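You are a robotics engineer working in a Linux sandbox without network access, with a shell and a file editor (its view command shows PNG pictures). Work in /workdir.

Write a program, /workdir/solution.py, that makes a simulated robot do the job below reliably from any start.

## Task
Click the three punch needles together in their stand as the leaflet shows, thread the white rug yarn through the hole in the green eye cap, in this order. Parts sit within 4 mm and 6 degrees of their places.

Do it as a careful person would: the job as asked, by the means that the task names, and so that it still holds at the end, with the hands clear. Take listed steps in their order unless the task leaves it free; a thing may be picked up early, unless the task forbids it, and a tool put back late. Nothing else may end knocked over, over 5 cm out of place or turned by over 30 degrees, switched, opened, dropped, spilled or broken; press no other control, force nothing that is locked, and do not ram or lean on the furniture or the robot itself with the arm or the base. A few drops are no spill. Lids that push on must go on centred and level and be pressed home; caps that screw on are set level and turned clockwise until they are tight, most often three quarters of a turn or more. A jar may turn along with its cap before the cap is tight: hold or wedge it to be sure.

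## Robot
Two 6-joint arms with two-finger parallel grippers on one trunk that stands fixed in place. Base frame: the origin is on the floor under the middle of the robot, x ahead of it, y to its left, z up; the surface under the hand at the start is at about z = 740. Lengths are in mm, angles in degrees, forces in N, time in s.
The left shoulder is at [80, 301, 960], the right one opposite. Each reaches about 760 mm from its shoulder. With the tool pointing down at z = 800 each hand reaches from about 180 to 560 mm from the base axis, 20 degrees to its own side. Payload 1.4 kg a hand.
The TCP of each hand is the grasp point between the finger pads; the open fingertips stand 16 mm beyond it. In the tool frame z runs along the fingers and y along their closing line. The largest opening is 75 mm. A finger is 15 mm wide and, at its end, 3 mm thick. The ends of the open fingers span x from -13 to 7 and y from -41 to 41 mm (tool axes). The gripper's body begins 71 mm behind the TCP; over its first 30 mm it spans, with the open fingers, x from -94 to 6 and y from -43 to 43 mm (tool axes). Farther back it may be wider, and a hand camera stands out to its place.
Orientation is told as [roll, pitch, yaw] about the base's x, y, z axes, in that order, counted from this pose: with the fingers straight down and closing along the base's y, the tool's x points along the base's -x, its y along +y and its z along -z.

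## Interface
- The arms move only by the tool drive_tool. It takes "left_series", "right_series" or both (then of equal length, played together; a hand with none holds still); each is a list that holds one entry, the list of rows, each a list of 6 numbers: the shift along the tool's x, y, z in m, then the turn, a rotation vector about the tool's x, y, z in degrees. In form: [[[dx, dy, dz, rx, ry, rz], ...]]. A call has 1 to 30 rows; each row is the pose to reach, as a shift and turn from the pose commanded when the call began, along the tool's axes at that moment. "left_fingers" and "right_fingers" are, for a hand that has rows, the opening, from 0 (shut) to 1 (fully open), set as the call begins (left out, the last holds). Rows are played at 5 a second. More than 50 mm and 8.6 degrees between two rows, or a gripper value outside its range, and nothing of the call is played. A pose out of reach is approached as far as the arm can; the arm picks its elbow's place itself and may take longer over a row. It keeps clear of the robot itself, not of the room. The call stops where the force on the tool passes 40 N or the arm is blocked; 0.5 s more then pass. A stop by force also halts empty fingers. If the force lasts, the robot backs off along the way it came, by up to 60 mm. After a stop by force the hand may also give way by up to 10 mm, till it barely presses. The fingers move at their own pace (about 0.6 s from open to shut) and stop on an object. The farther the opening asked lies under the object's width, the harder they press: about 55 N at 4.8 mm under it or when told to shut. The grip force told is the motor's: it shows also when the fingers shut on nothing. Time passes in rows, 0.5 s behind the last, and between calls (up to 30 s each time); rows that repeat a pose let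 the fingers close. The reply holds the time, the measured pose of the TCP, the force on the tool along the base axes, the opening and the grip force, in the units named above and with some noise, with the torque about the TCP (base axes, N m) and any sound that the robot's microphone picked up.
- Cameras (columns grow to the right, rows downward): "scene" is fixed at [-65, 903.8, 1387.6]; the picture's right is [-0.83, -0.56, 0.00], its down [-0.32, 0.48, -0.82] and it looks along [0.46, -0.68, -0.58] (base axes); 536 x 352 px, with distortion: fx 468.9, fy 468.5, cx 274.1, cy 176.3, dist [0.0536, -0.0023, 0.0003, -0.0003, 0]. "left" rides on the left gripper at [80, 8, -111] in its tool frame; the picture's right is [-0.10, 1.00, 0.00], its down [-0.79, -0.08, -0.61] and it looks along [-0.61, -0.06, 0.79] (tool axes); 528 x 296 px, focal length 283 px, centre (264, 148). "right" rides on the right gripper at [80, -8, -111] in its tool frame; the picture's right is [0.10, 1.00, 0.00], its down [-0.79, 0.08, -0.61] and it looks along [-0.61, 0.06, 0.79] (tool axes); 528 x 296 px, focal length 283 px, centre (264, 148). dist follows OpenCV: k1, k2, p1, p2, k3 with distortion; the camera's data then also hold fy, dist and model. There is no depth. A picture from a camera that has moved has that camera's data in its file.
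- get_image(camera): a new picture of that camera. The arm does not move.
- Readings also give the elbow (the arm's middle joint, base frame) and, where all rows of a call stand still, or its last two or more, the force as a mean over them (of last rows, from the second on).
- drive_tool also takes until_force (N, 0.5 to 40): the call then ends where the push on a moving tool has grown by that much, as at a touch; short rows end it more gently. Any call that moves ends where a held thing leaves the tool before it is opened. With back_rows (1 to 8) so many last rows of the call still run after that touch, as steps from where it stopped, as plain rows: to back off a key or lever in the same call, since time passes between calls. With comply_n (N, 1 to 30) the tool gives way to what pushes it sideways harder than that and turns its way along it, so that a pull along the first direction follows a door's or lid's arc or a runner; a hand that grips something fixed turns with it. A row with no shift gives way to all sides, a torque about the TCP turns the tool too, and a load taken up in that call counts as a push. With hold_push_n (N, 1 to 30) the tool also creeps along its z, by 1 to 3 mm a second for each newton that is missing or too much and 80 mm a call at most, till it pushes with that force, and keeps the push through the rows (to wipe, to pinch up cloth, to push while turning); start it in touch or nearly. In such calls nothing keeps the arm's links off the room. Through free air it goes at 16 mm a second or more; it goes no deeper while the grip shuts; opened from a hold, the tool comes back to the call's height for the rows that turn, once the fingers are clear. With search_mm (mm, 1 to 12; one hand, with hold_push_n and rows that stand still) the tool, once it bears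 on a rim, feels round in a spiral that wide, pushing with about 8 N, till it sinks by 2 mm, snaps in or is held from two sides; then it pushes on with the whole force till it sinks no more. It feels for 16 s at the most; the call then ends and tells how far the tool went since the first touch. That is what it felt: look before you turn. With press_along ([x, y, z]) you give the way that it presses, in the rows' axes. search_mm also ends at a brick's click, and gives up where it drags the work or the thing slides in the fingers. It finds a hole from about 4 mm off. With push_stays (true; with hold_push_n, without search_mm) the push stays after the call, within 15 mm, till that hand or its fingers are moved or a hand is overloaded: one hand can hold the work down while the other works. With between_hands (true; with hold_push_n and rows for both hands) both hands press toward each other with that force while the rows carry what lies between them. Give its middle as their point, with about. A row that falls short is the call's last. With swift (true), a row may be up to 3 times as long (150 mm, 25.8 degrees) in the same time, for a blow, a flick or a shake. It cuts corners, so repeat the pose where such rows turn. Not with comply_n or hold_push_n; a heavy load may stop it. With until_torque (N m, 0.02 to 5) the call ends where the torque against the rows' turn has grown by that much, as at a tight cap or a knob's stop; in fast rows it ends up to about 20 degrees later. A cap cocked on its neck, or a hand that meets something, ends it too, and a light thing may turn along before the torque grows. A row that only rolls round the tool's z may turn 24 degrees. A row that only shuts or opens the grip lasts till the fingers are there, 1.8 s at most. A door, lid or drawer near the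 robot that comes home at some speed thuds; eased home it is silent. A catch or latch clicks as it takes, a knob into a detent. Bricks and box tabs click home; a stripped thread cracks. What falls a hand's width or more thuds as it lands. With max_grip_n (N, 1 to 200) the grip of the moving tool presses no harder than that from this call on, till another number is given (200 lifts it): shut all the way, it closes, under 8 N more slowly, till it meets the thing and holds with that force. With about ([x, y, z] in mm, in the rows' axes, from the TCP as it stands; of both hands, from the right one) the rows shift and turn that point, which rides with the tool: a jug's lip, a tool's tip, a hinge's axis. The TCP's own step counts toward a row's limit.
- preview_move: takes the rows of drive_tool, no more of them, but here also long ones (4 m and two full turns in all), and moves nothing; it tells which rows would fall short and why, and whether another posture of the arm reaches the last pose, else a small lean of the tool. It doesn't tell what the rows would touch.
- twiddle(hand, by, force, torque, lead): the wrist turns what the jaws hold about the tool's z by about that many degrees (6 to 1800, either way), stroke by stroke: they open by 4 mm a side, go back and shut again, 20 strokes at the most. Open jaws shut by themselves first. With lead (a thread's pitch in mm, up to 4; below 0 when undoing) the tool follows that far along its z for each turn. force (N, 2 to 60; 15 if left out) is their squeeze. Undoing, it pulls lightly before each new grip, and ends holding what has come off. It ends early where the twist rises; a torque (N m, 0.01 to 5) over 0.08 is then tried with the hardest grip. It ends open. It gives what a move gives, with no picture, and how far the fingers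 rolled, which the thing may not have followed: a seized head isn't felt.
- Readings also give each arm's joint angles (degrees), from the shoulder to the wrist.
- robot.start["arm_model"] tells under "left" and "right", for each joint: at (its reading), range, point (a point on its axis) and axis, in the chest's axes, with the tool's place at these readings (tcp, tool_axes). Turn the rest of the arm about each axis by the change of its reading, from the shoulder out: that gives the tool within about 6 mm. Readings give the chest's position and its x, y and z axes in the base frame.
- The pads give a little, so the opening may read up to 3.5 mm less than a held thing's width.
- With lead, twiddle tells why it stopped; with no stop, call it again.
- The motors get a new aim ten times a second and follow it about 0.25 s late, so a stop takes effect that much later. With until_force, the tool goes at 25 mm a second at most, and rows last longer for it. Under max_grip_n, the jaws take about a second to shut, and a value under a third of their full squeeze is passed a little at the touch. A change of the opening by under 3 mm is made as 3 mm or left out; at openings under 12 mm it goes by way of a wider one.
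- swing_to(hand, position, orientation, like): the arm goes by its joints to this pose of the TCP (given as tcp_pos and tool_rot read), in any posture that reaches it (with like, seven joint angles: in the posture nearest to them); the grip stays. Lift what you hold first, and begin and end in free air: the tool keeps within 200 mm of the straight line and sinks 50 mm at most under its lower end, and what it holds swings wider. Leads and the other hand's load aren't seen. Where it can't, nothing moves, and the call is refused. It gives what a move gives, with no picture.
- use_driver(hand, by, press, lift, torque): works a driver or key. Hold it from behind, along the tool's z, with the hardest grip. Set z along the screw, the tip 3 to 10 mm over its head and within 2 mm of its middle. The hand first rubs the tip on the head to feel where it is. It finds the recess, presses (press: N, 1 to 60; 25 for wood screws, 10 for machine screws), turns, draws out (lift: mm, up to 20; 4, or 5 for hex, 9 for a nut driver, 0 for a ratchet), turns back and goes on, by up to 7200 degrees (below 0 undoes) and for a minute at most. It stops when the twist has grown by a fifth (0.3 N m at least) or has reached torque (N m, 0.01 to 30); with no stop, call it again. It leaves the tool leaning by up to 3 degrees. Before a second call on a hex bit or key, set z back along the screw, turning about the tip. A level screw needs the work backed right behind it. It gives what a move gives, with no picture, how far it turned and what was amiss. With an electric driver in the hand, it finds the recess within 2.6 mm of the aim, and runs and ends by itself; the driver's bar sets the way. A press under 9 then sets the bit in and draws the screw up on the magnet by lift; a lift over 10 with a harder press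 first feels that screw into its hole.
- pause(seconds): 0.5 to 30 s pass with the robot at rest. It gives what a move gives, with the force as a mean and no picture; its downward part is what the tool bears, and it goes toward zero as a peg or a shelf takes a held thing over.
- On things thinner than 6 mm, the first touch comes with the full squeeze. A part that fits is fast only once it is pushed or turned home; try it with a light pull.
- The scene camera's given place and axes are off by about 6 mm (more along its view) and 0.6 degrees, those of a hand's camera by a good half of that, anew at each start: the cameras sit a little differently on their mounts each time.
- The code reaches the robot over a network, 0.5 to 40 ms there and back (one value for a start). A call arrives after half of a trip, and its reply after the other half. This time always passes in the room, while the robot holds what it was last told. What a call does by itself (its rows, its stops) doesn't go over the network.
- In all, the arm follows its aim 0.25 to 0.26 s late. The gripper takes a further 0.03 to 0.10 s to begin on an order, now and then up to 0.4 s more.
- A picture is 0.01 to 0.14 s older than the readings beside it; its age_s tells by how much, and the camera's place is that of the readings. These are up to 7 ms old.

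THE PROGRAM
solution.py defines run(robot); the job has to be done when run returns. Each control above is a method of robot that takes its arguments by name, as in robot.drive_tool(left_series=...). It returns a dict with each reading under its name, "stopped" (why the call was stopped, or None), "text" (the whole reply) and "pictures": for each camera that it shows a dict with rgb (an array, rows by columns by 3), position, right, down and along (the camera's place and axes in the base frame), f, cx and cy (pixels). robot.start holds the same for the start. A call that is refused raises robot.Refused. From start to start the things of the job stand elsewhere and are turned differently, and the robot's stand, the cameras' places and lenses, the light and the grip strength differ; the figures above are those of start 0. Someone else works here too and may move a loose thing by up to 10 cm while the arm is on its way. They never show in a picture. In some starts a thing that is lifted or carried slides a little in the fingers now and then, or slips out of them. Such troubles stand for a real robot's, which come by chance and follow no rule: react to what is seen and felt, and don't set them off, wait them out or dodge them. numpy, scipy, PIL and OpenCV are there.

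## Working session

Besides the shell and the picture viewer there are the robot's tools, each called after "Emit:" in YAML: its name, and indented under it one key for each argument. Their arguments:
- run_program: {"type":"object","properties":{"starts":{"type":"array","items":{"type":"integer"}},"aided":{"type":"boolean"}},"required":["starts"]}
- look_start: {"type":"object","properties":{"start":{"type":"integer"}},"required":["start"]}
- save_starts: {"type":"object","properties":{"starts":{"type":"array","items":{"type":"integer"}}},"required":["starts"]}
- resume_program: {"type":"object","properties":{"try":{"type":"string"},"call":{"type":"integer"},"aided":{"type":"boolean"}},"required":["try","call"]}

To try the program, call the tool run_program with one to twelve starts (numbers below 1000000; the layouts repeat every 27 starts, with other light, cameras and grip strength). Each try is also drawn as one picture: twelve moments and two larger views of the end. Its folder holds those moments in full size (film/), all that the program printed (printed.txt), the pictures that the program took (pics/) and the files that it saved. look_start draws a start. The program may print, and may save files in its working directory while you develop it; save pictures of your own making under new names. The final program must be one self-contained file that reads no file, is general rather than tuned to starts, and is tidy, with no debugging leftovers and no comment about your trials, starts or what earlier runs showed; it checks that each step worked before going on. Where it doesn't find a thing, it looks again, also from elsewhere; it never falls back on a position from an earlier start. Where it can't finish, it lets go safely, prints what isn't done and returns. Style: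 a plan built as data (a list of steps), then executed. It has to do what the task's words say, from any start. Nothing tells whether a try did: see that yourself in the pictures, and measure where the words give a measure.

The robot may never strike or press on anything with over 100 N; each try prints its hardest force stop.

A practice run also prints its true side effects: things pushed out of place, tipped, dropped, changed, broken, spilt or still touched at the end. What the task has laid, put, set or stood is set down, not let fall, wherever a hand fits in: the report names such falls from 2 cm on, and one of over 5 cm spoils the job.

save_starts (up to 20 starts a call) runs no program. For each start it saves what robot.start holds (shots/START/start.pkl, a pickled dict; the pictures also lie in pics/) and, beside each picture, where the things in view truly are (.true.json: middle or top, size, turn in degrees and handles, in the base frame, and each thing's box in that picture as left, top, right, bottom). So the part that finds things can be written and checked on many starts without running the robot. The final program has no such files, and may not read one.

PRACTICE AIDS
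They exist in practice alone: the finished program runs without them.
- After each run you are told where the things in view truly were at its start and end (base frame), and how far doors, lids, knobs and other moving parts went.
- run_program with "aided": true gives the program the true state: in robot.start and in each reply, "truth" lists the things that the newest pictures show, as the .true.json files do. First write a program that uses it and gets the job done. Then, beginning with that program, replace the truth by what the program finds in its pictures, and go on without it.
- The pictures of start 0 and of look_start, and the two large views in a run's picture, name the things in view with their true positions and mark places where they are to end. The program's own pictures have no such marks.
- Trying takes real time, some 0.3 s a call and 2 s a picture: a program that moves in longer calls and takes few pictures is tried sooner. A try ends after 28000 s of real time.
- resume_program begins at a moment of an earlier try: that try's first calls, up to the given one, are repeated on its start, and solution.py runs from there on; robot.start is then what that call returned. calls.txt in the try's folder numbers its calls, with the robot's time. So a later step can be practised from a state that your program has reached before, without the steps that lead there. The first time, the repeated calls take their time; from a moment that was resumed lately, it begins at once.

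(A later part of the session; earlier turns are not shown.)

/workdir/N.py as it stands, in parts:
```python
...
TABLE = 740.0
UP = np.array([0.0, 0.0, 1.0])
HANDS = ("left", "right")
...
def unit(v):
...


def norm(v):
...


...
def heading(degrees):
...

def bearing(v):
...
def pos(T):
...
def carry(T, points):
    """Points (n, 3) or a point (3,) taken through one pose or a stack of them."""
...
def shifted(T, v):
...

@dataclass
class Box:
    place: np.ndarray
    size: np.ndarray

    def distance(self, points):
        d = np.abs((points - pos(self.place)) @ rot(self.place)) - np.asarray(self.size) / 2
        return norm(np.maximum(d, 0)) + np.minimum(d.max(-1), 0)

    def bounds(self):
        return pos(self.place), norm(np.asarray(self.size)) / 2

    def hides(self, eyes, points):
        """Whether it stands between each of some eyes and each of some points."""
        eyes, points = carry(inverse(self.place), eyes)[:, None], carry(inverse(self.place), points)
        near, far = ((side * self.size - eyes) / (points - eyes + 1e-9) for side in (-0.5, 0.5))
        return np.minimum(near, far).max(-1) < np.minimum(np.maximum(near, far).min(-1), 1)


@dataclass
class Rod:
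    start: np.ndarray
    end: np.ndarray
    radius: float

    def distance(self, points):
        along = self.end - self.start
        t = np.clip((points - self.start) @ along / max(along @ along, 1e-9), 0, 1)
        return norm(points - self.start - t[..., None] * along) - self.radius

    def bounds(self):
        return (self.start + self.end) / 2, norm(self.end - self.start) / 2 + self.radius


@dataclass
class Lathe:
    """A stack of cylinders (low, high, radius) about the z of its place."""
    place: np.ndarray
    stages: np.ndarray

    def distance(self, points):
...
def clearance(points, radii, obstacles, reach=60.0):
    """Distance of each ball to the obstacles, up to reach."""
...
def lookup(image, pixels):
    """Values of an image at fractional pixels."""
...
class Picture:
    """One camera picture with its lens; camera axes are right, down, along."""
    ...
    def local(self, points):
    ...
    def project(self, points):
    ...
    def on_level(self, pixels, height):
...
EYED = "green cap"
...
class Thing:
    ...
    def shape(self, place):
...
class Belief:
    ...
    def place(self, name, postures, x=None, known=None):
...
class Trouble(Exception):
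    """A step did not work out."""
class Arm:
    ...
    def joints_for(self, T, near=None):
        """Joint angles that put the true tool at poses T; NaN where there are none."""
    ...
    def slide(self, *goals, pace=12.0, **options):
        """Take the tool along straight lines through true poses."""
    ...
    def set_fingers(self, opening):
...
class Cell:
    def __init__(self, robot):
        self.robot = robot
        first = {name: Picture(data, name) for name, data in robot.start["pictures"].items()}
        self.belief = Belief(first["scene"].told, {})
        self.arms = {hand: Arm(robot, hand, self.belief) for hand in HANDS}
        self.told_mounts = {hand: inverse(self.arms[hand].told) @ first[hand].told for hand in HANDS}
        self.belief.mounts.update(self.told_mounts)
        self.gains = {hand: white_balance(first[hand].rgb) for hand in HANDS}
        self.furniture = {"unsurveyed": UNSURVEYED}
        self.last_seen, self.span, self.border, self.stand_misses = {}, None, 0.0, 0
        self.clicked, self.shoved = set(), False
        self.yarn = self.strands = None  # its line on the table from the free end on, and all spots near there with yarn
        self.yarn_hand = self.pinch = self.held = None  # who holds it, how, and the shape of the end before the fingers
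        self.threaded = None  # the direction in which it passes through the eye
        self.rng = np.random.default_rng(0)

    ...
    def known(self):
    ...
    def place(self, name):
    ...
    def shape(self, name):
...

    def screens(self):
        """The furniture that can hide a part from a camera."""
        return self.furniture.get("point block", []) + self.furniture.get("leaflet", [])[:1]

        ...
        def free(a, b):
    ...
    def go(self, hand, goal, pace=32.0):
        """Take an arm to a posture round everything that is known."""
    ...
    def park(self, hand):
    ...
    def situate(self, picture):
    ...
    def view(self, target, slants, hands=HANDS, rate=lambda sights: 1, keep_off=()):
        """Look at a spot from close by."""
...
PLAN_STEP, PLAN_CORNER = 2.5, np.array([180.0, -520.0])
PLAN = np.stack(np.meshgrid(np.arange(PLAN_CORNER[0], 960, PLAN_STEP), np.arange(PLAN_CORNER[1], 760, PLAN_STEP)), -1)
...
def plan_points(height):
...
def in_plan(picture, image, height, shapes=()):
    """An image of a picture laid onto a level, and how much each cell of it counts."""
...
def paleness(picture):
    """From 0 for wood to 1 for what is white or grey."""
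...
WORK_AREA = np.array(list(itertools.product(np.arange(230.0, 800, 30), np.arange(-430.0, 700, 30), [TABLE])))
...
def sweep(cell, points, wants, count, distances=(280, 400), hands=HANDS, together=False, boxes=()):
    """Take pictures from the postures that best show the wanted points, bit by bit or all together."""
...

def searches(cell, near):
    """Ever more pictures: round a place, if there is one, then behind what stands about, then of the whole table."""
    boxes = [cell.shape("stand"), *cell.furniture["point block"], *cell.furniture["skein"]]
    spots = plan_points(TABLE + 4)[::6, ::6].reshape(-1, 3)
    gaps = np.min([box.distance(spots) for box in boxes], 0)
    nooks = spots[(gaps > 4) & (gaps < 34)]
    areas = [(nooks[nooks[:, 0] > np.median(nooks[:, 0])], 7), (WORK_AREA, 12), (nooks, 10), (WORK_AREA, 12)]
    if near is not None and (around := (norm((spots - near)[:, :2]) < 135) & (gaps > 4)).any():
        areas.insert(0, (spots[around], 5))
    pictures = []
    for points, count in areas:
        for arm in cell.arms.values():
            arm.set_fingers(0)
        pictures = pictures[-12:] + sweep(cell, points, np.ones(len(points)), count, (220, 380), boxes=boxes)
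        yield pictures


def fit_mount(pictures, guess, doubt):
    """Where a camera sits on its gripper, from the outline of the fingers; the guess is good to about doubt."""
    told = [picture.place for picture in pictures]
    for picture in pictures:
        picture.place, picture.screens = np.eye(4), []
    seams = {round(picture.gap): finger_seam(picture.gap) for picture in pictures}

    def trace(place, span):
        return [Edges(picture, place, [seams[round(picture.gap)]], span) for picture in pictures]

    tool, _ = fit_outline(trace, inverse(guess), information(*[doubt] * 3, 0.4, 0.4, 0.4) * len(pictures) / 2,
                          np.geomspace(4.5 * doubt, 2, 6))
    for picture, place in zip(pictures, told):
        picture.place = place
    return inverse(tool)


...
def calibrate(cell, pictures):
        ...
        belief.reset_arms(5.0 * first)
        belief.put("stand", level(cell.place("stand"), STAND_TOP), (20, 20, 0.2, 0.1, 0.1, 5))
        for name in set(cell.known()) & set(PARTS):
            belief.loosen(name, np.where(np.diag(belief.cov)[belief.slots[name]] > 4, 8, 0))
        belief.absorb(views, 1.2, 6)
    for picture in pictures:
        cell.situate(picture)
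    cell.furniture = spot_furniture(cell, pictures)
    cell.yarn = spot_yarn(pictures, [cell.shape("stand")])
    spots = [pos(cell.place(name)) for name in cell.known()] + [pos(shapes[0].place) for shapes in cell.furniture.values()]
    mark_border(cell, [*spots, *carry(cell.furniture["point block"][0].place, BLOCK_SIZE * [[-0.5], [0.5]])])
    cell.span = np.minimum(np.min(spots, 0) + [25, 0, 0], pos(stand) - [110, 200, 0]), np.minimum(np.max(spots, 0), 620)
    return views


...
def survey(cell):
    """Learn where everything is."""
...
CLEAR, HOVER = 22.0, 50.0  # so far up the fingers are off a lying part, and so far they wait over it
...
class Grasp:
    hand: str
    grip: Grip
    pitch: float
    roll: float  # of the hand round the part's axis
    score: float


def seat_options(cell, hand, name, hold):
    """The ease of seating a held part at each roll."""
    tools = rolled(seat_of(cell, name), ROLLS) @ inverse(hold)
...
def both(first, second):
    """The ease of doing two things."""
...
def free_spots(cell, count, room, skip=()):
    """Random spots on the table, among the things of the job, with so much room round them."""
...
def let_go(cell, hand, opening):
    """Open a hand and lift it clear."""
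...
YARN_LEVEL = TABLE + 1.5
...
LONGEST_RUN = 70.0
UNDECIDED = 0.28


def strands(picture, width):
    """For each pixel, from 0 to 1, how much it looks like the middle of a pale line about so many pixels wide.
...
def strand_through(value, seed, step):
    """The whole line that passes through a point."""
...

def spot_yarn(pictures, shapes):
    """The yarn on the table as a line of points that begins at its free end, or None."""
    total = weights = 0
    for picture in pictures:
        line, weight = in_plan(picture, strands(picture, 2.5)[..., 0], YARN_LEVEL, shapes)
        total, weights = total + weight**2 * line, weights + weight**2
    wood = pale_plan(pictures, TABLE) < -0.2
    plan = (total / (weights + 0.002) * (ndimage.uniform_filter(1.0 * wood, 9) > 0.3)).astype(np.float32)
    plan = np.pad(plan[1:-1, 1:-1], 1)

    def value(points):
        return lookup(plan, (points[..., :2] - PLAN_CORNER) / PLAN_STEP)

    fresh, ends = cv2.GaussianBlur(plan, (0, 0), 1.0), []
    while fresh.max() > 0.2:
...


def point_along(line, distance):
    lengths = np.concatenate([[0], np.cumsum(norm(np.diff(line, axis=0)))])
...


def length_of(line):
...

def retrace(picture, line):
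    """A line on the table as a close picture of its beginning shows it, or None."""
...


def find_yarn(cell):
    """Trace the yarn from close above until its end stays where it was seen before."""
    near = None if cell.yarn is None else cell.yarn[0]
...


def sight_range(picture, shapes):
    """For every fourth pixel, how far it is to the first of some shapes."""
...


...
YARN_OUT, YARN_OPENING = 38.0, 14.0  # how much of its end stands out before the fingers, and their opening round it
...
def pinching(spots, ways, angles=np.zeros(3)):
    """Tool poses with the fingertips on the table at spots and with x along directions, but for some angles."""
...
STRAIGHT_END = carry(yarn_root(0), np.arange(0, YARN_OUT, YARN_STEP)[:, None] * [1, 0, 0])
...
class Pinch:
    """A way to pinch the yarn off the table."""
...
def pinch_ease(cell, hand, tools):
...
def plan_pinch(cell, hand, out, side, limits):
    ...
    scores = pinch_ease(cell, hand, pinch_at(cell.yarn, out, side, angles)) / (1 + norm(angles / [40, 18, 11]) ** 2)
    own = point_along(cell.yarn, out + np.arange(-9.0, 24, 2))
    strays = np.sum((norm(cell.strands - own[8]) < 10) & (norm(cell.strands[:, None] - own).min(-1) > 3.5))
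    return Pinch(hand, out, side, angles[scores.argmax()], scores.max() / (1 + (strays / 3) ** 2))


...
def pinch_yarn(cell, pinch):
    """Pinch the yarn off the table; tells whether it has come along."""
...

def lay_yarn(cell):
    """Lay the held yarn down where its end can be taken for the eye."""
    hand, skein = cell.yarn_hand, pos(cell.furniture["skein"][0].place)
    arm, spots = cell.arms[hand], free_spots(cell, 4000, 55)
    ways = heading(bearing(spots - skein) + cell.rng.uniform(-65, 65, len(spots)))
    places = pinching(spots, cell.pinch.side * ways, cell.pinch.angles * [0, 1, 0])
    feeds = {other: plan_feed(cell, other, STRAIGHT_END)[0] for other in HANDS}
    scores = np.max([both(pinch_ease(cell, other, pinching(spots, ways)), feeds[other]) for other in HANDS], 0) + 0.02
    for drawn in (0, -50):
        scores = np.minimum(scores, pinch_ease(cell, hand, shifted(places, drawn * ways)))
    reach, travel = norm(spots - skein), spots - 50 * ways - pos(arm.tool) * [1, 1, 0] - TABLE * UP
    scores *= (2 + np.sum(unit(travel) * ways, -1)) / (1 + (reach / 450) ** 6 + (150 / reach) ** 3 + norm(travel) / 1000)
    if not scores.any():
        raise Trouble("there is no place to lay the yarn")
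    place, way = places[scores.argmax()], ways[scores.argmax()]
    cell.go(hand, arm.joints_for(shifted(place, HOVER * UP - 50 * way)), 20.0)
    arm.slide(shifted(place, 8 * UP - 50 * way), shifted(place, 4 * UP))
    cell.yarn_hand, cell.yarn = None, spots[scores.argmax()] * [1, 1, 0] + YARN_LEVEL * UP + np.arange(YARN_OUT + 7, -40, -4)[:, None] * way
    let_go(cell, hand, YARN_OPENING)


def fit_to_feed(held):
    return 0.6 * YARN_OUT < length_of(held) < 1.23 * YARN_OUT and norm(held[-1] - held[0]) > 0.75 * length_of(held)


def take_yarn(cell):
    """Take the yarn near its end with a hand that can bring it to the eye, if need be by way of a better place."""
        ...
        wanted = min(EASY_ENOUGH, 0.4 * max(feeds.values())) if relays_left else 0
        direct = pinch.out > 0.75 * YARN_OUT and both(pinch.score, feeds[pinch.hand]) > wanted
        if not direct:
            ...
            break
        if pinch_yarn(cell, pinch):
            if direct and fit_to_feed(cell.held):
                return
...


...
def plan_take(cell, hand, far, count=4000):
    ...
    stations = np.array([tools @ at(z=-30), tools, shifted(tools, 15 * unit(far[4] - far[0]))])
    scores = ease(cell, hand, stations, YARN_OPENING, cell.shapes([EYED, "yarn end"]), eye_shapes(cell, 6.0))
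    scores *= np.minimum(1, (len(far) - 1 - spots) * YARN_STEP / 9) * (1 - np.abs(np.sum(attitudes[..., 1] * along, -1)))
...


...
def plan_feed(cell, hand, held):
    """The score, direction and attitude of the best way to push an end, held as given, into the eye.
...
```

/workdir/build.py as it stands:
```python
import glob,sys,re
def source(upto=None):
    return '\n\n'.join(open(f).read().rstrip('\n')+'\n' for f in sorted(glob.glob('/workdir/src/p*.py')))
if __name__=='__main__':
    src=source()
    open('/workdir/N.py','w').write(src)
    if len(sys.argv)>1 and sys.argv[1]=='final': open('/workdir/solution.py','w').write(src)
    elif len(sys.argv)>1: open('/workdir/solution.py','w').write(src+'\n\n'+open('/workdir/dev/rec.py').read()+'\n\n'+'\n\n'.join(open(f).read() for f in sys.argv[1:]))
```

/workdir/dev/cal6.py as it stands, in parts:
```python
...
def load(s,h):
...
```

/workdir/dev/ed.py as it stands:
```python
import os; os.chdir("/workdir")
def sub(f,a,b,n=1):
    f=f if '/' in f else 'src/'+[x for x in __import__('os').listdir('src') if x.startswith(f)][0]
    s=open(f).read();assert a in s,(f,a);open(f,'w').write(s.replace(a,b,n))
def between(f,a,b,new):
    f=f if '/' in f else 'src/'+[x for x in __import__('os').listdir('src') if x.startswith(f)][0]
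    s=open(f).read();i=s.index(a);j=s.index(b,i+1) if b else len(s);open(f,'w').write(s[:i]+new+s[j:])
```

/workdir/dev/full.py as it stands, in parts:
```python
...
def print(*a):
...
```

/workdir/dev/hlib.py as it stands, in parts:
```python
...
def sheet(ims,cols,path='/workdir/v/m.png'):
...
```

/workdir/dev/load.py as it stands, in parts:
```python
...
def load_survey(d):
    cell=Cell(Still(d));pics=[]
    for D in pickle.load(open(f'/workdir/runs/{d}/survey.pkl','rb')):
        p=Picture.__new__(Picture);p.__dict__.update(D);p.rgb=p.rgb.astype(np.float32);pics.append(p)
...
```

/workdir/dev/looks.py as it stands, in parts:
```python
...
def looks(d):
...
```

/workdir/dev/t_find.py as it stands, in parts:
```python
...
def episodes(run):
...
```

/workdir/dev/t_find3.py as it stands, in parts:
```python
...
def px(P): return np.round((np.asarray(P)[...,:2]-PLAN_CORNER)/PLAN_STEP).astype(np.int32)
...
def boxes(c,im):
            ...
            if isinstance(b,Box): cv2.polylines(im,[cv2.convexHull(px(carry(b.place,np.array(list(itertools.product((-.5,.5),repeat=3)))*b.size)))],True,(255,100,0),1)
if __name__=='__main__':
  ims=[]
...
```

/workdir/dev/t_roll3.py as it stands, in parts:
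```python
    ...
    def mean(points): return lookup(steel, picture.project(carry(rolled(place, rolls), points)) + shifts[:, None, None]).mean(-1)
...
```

```bash
cd /workdir; cat > /tmp/e.py <<'E'
import sys
sys.path.insert(0,'/workdir/dev')
from ed import *
between('pb','def spot_yarn(','def point_along(','')
between('pb','def retrace(','def sight_range(','''@dataclass
class End:
    """A line of yarn on the table that may begin at its free end."""
    line: np.ndarray
    bare: float  # the share of open table round its beginning
    close: bool  # that has been seen from close by
    merit: float


class YarnMap:
    """What pictures show of the yarn on the table."""

    def __init__(self, cell, pictures=()):
        self.sums = np.zeros(PLAN.shape[:2] + (4,), np.float32)  # of yarn, wood and closeness, and of their weights
        for picture in pictures:
            self.add(cell, picture)

    @staticmethod
    def solids(cell):
        return [*map(cell.shape, cell.known()), *cell.furniture["point block"], *cell.furniture["skein"], *cell.furniture["leaflet"]]

    def add(self, cell, picture, spot=None):
        """Take a picture in; a close one of a spot replaces what the others have shown round there."""
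        width = 2.5 if spot is None else 3 * picture.f[0] / norm(picture.local(spot))
        line = cv2.dilate(strands(picture, width)[..., 0], np.ones((2 * int(width / 4) + 1,) * 2))
        layers = np.dstack([line, 1 - paleness(picture), np.full_like(line, spot is not None), np.ones_like(line)])
        layers, weight = in_plan(picture, layers, YARN_LEVEL, self.solids(cell))
        if spot is not None:
            self.sums *= 1 - weight[..., None]
        self.sums += weight[..., None] ** 2 * layers

    def spots(self, least):
        """Where it shows yarn at least so well, the best first."""
        yarn = self.layers()[..., 0].ravel()
        return plan_points(YARN_LEVEL).reshape(-1, 3)[np.argsort(-yarn)[:np.sum(yarn > least)]]

    def layers(self):
        """Yarn, wood and closeness; what has not been seen counts as half wood."""
        layers = (self.sums[..., :3] + np.float32([0, 0.001, 0])) / (self.sums[..., 3:] + 0.002)
        layers[..., 0] *= np.pad(ndimage.uniform_filter(layers[..., 1], 9)[1:-1, 1:-1] > 0.45, 1)
        return layers

    def ends(self, cell):
        """Both ends of every line, the likeliest free end first."""
        layers, seeds, ends = self.layers(), self.spots(0.35), []

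        def shown(points):
            return lookup(layers, (points[..., :2] - PLAN_CORNER) / PLAN_STEP)

        while len(seeds):
            found = strand_through(lambda points: shown(points)[..., 0], seeds[0], 3.0)
            seeds = seeds[1:][norm(seeds[1:, None] - found).min(-1) > 6]
            for line in (found, found[::-1]) if len(found) > 15 else ():
                fan = line[0] + heading(bearing(line[0] - line[3]) + np.arange(-60, 61, 10)) * np.arange(7.0, 24, 2)[:, None, None]
                yarn, wood, close = np.moveaxis(shown(fan), -1, 0)
                bare = np.mean(wood * (clearance(fan, 0, self.solids(cell)) > 0))
                merit = bare**2 * (1 - 0.8 * yarn[:5].max()) * np.sqrt(np.sum(shown(line)[:200, 0] ** 2))
                ends.append(End(line, bare, close.mean() > 0.7, merit))
        return sorted(ends, key=lambda end: -end.merit)


def examine_ends(cell, line):
    """Look closely at the beginning of a line and then at other likely ends; gives the line of the first that lies free."""
    looked = []
    while line is not None and len(looked) < 6:
        looked.append(point_along(line, 10))
        cell.yarn_map.add(cell, cell.view(looked[-1], (0, 25)), looked[-1])
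        ends = [end for end in cell.yarn_map.ends(cell) if end.bare > 0.3]
        ends = [end for end in ends if end.close and end.bare > 0.75 or not end.close and norm(looked - end.line[0]).min() > 25]
        line = ends[0].line if ends else None
        if ends and ends[0].close:
            return line
    return None


def find_yarn(cell):
    """Find the yarn's free end, and tell whether that worked; failing that, take its part farthest from the skein for it."""
    skein = pos(cell.furniture["skein"][0].place)
    near = pos(cell.place(EYED)) if cell.yarn is None else cell.yarn[0]
    between = norm(WORK_AREA - skein) + norm(WORK_AREA - near) < norm(skein - near) + 300
    cell.yarn = examine_ends(cell, cell.yarn)
    for points, count in ((WORK_AREA[between], 8), (WORK_AREA, 14)):
        if cell.yarn is None:
            cell.yarn_map = YarnMap(cell, search(cell, points, count))
            cell.yarn = examine_ends(cell, next((end.line for end in cell.yarn_map.ends(cell)), None))
    if cell.yarn is not None:
        return True
    line = max((end.line for end in cell.yarn_map.ends(cell)), key=len, default=None)
    if line is None:
        raise Trouble("the yarn is not to be found")
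    k = norm(line - skein).argmax()
    cell.yarn = max(line[k:], line[k::-1], key=len)
    return False


''')
between('p8_s','def searches(','def fit_mount(','''def search(cell, points, count):
    """Pictures of some points on the table, past what stands about and with the fingers shut."""
    for hand in HANDS:
        if cell.arms[hand].opening:
            cell.park(hand)
            cell.arms[hand].set_fingers(0)
    return sweep(cell, points, np.ones(len(points)), count, (220, 380), boxes=cell.boxes())


def searches(cell, near):
    """Ever more pictures: round a place, if there is one, then behind what stands about, then of the whole table."""
    spots = plan_points(TABLE + 4)[::6, ::6].reshape(-1, 3)
    gaps = np.min([box.distance(spots) for box in cell.boxes()], 0)
    nooks = spots[(gaps > 4) & (gaps < 34)]
    areas = [(nooks[nooks[:, 0] > np.median(nooks[:, 0])], 7), (WORK_AREA, 12), (nooks, 10), (WORK_AREA, 12)]
    if near is not None and (around := (norm((spots - near)[:, :2]) < 135) & (gaps > 4)).any():
        areas.insert(0, (spots[around], 5))
    pictures = []
    for points, count in areas:
        pictures = pictures[-12:] + search(cell, points, count)
        yield pictures


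''')
sub('p8_s','''    cell.yarn = spot_yarn(pictures, [cell.shape("stand")])
''','''    cell.yarn_map = YarnMap(cell, pictures)
    cell.yarn = next((end.line for end in cell.yarn_map.ends(cell)), None)
''')
sub('p7','''    def screens(self):''','''    def boxes(self):
        return [self.shape("stand"), *self.furniture["point block"], *self.furniture["skein"]]

    def screens(self):''')
sub('p7','''        self.yarn = self.strands = None  # its line on the table from the free end on, and all spots near there with yarn
''','''        self.yarn = self.yarn_map = None  # its line on the table from the free end on, and all that has been seen of it
''')
sub('pb','''*cell.furniture["point block"], *cell.furniture["skein"], *cell.furniture["leaflet"]]''','''*cell.boxes(), *cell.furniture["leaflet"]]''')
sub('pb','UNDECIDED = 0.28','UNDECIDED = 0.28\nYARN_LENGTH = 700.0  # from the skein to the free end')
sub('pc','''    score: float


def pinch_at''','''    score: float
    leash: float = 0.0  # so far from the skein it may be carried


def pinch_at''')
sub('pc','''    own = point_along(cell.yarn, out + np.arange(-9.0, 24, 2))
    strays = np.sum((norm(cell.strands - own[8]) < 10) & (norm(cell.strands[:, None] - own).min(-1) > 3.5))
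    return Pinch(hand, out, side, angles[scores.argmax()], scores.max() / (1 + (strays / 3) ** 2))''','''    own, spots = point_along(cell.yarn, out + np.arange(-9.0, 24, 2)), cell.yarn_map.spots(0.5)
    strays = np.sum((norm(spots - own[8]) < 10) & (norm(spots[:, None] - own).min(-1) > 4.5))
    return Pinch(hand, out, side, angles[scores.argmax()], scores.max() / (1 + (strays / 2) ** 2))''')
between('pc','def lay_yarn(','def fit_to_feed(','''def lay_yarn(cell):
    """Lay the held yarn down where its end can be taken for the eye.

    A short end is drawn forward to straighten what follows it; a long one is let down tip first.
    """
    hand, skein, pinch = cell.yarn_hand, pos(cell.furniture["skein"][0].place), cell.pinch
    arm, spots, extra = cell.arms[hand], free_spots(cell, 4000, 55), max(pinch.out, length_of(cell.held)) - YARN_OUT
    ways = heading(bearing(spots - skein) + cell.rng.uniform(-65, 65, len(spots)))
    places = pinching(spots - max(extra, 0) * ways, pinch.side * ways, pinch.angles * [0, 1, 0])
    starts = shifted(places, 8 * UP + (extra * (ways + UP) if extra > 20 else -50 * ways))
    feeds = {other: plan_feed(cell, other, STRAIGHT_END)[0] for other in HANDS}
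    scores = np.max([both(pinch_ease(cell, other, pinching(spots, ways)), feeds[other]) for other in HANDS], 0) + 0.02
    scores = np.minimum(scores, np.minimum(pinch_ease(cell, hand, places), pinch_ease(cell, hand, starts)))
    reach, travel = norm(pos(starts) - skein), (pos(starts) - pos(arm.tool)) * [1, 1, 0]
    scores *= (2 + np.sum(unit(travel) * ways, -1)) / (1 + (reach / pinch.leash) ** 10 + (150 / reach) ** 3 + norm(travel) / 1000)
    if not scores.any():
        raise Trouble("there is no place to lay the yarn")
    best = scores.argmax()
    cell.go(hand, arm.joints_for(shifted(starts[best], HOVER * UP)), 20.0)
    arm.slide(starts[best], shifted(places[best], 4 * UP))
    cell.yarn = spots[best] * [1, 1, 0] + YARN_LEVEL * UP + np.arange(YARN_OUT, -40, -4)[:, None] * ways[best]
    cell.yarn_hand = None
    let_go(cell, hand, YARN_OPENING)


''')
sub('pc','''        find_yarn(cell)
        farthest''','''        free = find_yarn(cell)
        farthest''')
sub('pc','direct = pinch.out >','direct = free and pinch.out >')
sub('pc','''        if pinch_yarn(cell, pinch):
''','''        lies = norm(point_along(cell.yarn, pinch.out) - pos(cell.furniture["skein"][0].place))
        if pinch_yarn(cell, replace(pinch, leash=max(lies + 30, 0.7 * free * (YARN_LENGTH - pinch.out)))):
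            cell.yarn, cell.yarn_map = None, YarnMap(cell)
''')
E
python3 /tmp/e.py; grep -n "EYED =" src/*; cat > dev/t_find4.py <<'E'
from t_find3 import *
def draw(c,M,tag,pics):
    L=M.layers();im=(np.dstack([L[...,0]+.25*L[...,2],L[...,0]+.2*L[...,1],L[...,0]+.3*L[...,1]])*255).clip(0,255).astype(np.uint8);boxes(c,im)
    E=M.ends(c)
    for k,e in list(enumerate(E))[:3][::-1]: cv2.circle(im,tuple(px(e.line[0])),6-k,[(0,0,255),(0,255,255),(0,255,0)][k],1)
    if E: cv2.polylines(im,[px(E[0].line)],False,(0,0,255),1)
    im=np.ascontiguousarray(im[20:330]);cv2.putText(im,tag,(3,18),0,.6,(0,0,255),2)
    print(tag,[(e.line[0,:2].round().tolist(),round(length_of(e.line)),round(float(e.bare),2),int(e.close),round(float(e.merit),1)) for e in E[:3]]);return im
def survey_case(d):
    c=ck(d);pics=[]
    for x in Un(open(f'/workdir/runs/{d}/survey.pkl','rb')).load():
        p=Picture.__new__(Picture);p.__dict__.update(x);p.rgb=p.rgb.astype(np.float32);c.situate(p);pics.append(p)
    return draw(c,YarnMap(c,pics),d[9:],pics)
if __name__=='__main__':
    from multiprocessing import Pool
    ds=[d.split('/')[-2] for d in sorted(glob.glob('/workdir/runs/03[58]_start*/survey.pkl'))]
    sheet(Pool(2).map(survey_case,ds,1),6)
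E
export OMP_NUM_THREADS=1 OPENBLAS_NUM_THREADS=1; python3 build.py; cd dev; time timeout 550 python3 t_find4.py
```

```text
src/p4_things.py:10:EYED = "green cap"
src/p7_cell.py:4:UNSURVEYED = [Box(at(700, 200, TABLE), np.array([1100, 1600, 170])),
real	2m42.526s
user	5m18.075s
sys	0m3.052s
```

View /workdir/v/m.png

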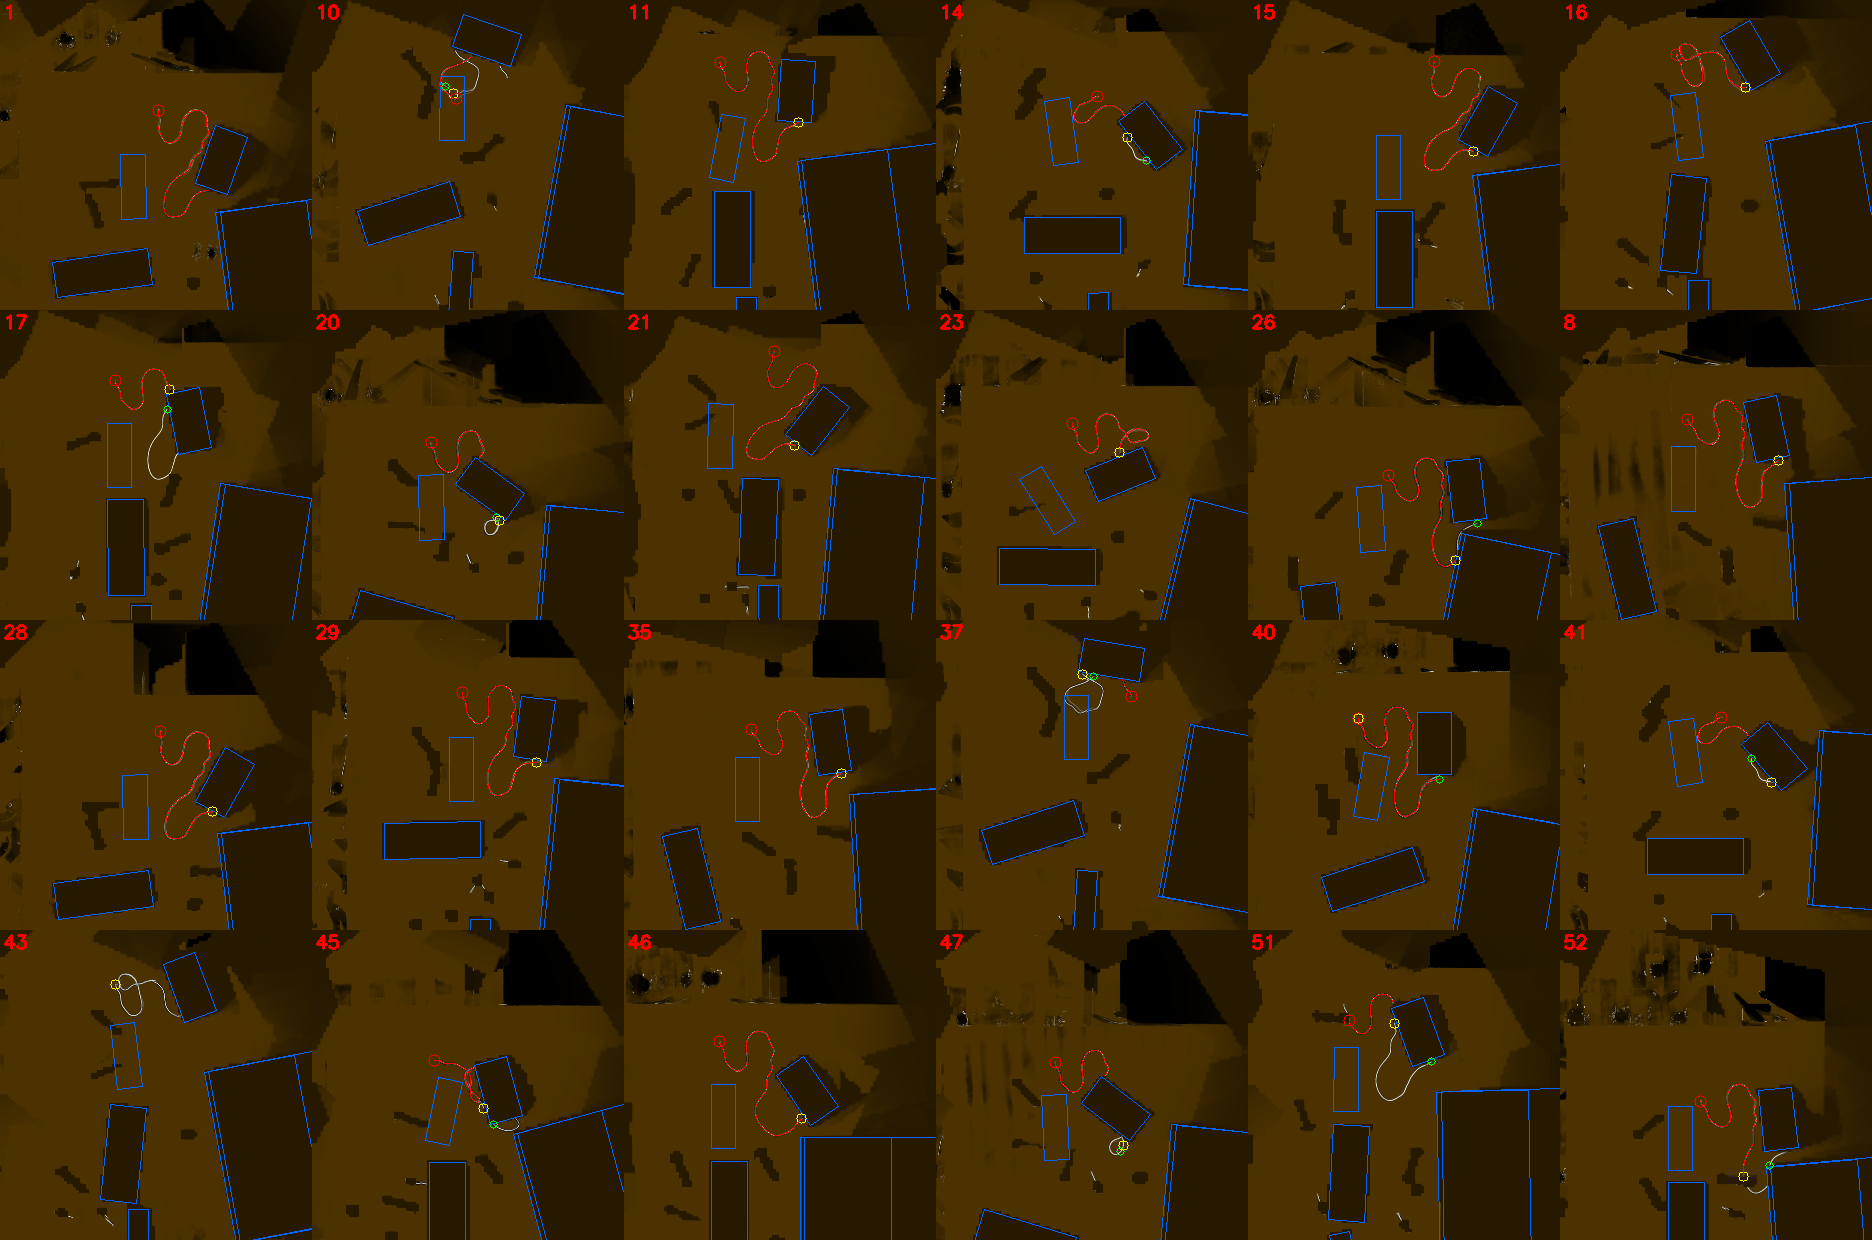

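```bash
cd /workdir; cat > /tmp/e.py <<'E'
import sys
sys.path.insert(0,'/workdir/dev')
from ed import *
sub('pb','''        self.sums = np.zeros(PLAN.shape[:2] + (4,), np.float32)  # of yarn, wood and closeness, and of their weights
        for picture in pictures:
            self.add(cell, picture)

    @staticmethod
    def solids(cell):
        return [*map(cell.shape, cell.known()), *cell.boxes(), *cell.furniture["leaflet"]]
''','''        self.skein = cell.furniture["skein"][0].place
        self.sums = np.zeros(PLAN.shape[:2] + (4,), np.float32)  # of yarn, wood and closeness, and of their weights
        for picture in pictures:
            self.add(cell, picture)

    def solids(self, cell):
        skein = Rod(carry(self.skein, [-32, 0, 0]), carry(self.skein, [32, 0, 0]), 33)
        return [*map(cell.shape, cell.known()), skein, *cell.furniture["point block"], *cell.furniture["leaflet"]]
''')
sub('pb','''[1:-1, 1:-1] > 0.45, 1)
''','''[1:-1, 1:-1] > 0.35, 1)
        layers[norm(PLAN - pos(self.skein)[:2]) > YARN_LENGTH, 0] = 0
''')
sub('pb','len(found) > 15','len(found) > 11')
E
python3 /tmp/e.py; export OMP_NUM_THREADS=1 OPENBLAS_NUM_THREADS=1; python3 build.py; cd dev; cat > /tmp/t.py <<'E'
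import sys;sys.path.insert(0,'/workdir/dev')
from t_find4 import *
def f(d):
    im=survey_case(d);sys.stdout.flush();return cv2.resize(im[:200,50:270],None,fx=2,fy=2)
from multiprocessing import Pool
sheet(Pool(2).map(f,['035_start10','038_start37','038_start43','038_start45','038_start41','038_start47','035_start23','035_start17'],1),4)
E
time timeout 550 python3 /tmp/t.py
```

```text
37 [([668.0, -280.0], 501, 1.0, 0, 7.0), ([561.0, -380.0], 501, 0.49, 0, 1.6), ([562.0, -381.0], 435, 0.49, 0, 1.6)]
10 [([667.0, -278.0], 252, 1.0, 0, 4.8), ([667.0, -278.0], 105, 1.0, 0, 3.4), ([540.0, -225.0], 210, 0.94, 0, 3.3)]
43 [([656.0, -257.0], 507, 0.87, 0, 4.5), ([468.0, -335.0], 507, 0.87, 0, 2.7)]
45 [([485.0, -145.0], 306, 1.0, 0, 5.7), ([613.0, -98.0], 333, 0.68, 0, 2.5), ([613.0, -99.0], 282, 0.66, 0, 2.3)]
41 [([584.0, -227.0], 495, 1.0, 0, 7.5), ([799.0, -100.0], 495, 0.52, 0, 1.8)]
47 [([477.0, -139.0], 342, 0.99, 0, 6.6), ([611.0, -6.0], 216, 0.69, 0, 2.3), ([705.0, -9.0], 45, 0.96, 0, 1.9)]
17 [([468.0, -295.0], 678, 1.0, 0, 7.6), ([669.0, -125.0], 678, 0.54, 0, 1.5), ([710.0, -138.0], 33, 0.75, 0, 0.5)]
23 [([520.0, -187.0], 516, 1.0, 0, 7.0), ([520.0, -187.0], 501, 1.0, 0, 6.8), ([622.0, -82.0], 516, 0.66, 0, 3.0)]
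real	0m49.510s
user	1m36.684s
sys	0m0.864s
```

View /workdir/v/m.png

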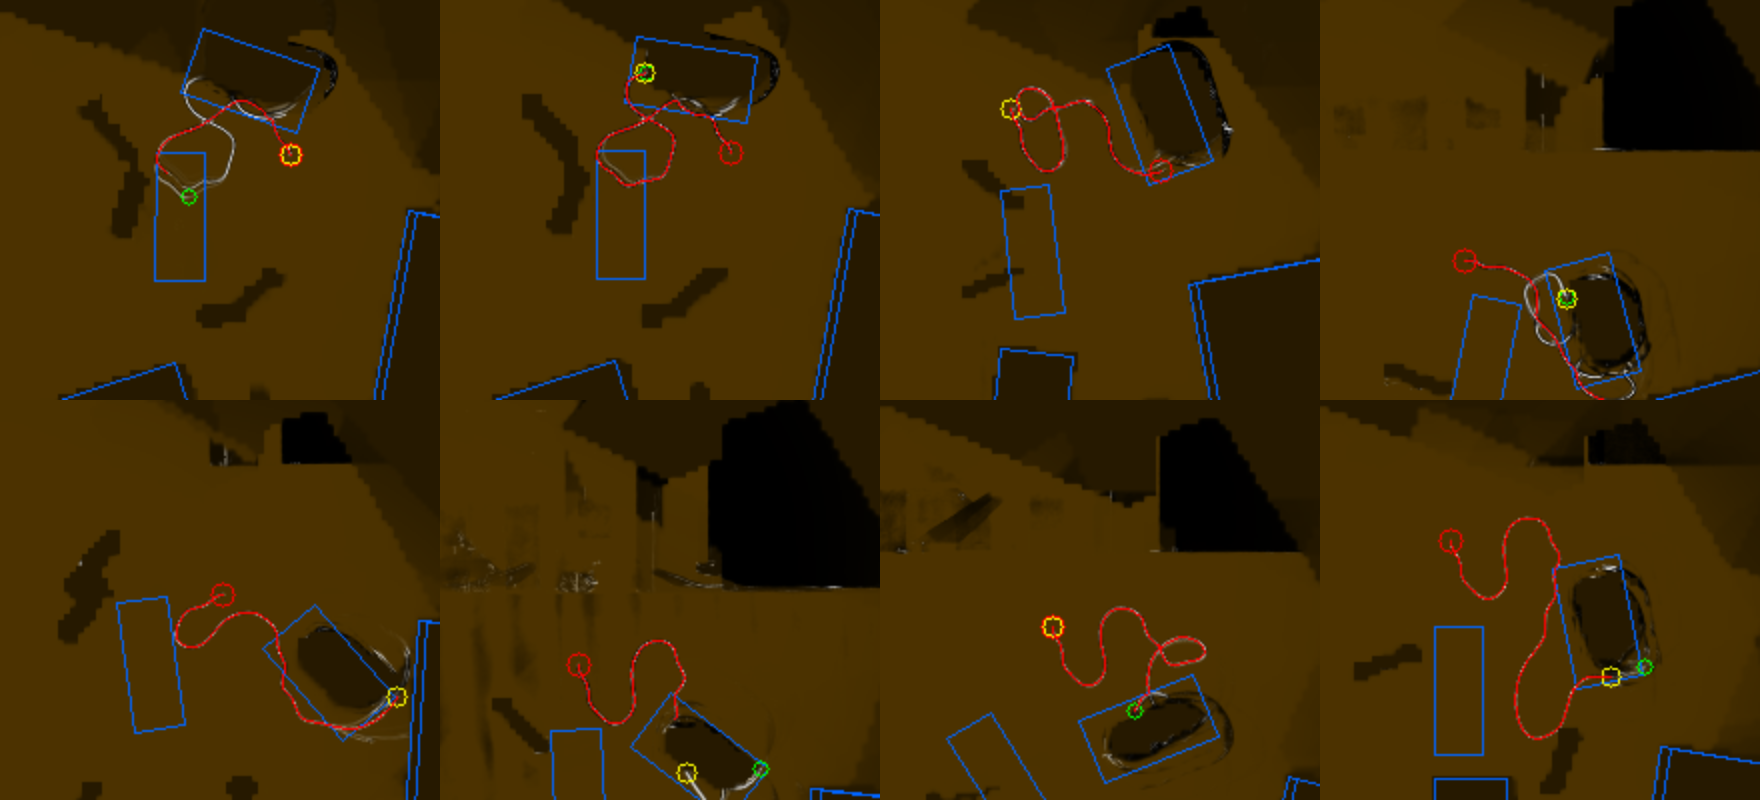

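```bash
cd /workdir; cat > /tmp/e.py <<'E'
import sys
sys.path.insert(0,'/workdir/dev')
from ed import *
sub('pb','(clearance(fan, 0, self.solids(cell)) > 0)','(clearance(fan, 0, self.solids(cell) + cell.furniture["skein"]) > 3)')
E
python3 /tmp/e.py; export OMP_NUM_THREADS=1 OPENBLAS_NUM_THREADS=1; python3 build.py; cd dev; cat > t_find5.py <<'E'
from t_find4 import *
from t_find import episodes
def one(d):
    E=[e for e in episodes('038') if e[0]==d];out=[]
    want={e[1][0]:e for e in E};want.update({e[1][-1]:e for e in E if 'yarn end' in e[3]})
    for k,n,c,p,T in looks(d):
        if k in want:
            p.place=p.after;spot=p.on_level(np.array([[264.,148-70]]),YARN_LEVEL)[0]
            M=YarnMap(c);M.add(c,p,spot);ends=M.ends(c)
            im=np.ascontiguousarray(p.rgb.clip(0,255).astype(np.uint8)[...,::-1])
            for j,e in list(enumerate(ends))[:3][::-1]:
                col=[(0,0,255),(0,255,255),(0,255,0)][j];u=p.project(e.line[0]).astype(int);cv2.circle(im,tuple(u),9-2*j,col,1)
                cv2.putText(im,f'b{e.bare:.2f} c{int(e.close)} m{e.merit:.1f} L{length_of(e.line):.0f}',(3,290-22*j),0,.7,col,2)
            if ends:
                for u in p.project(ends[0].line[::2]).astype(int): cv2.circle(im,tuple(u),1,(0,0,255),-1)
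            cv2.putText(im,f'{d[9:]}/{k}',(3,20),0,.7,(255,0,0),2);out.append(cv2.resize(im,None,fx=.7,fy=.7,interpolation=cv2.INTER_AREA))
    return out[:9]
if __name__=='__main__':
    from multiprocessing import Pool
    ds=[d.split('/')[-2] for d in sorted(glob.glob('/workdir/runs/038_start*/looks.pkl'))]
    sheet(sum(Pool(2).map(one,ds,1),[]),5)
E
time timeout 550 python3 t_find5.py
```

```text
real	0m24.101s
user	0m39.527s
sys	0m2.323s
```

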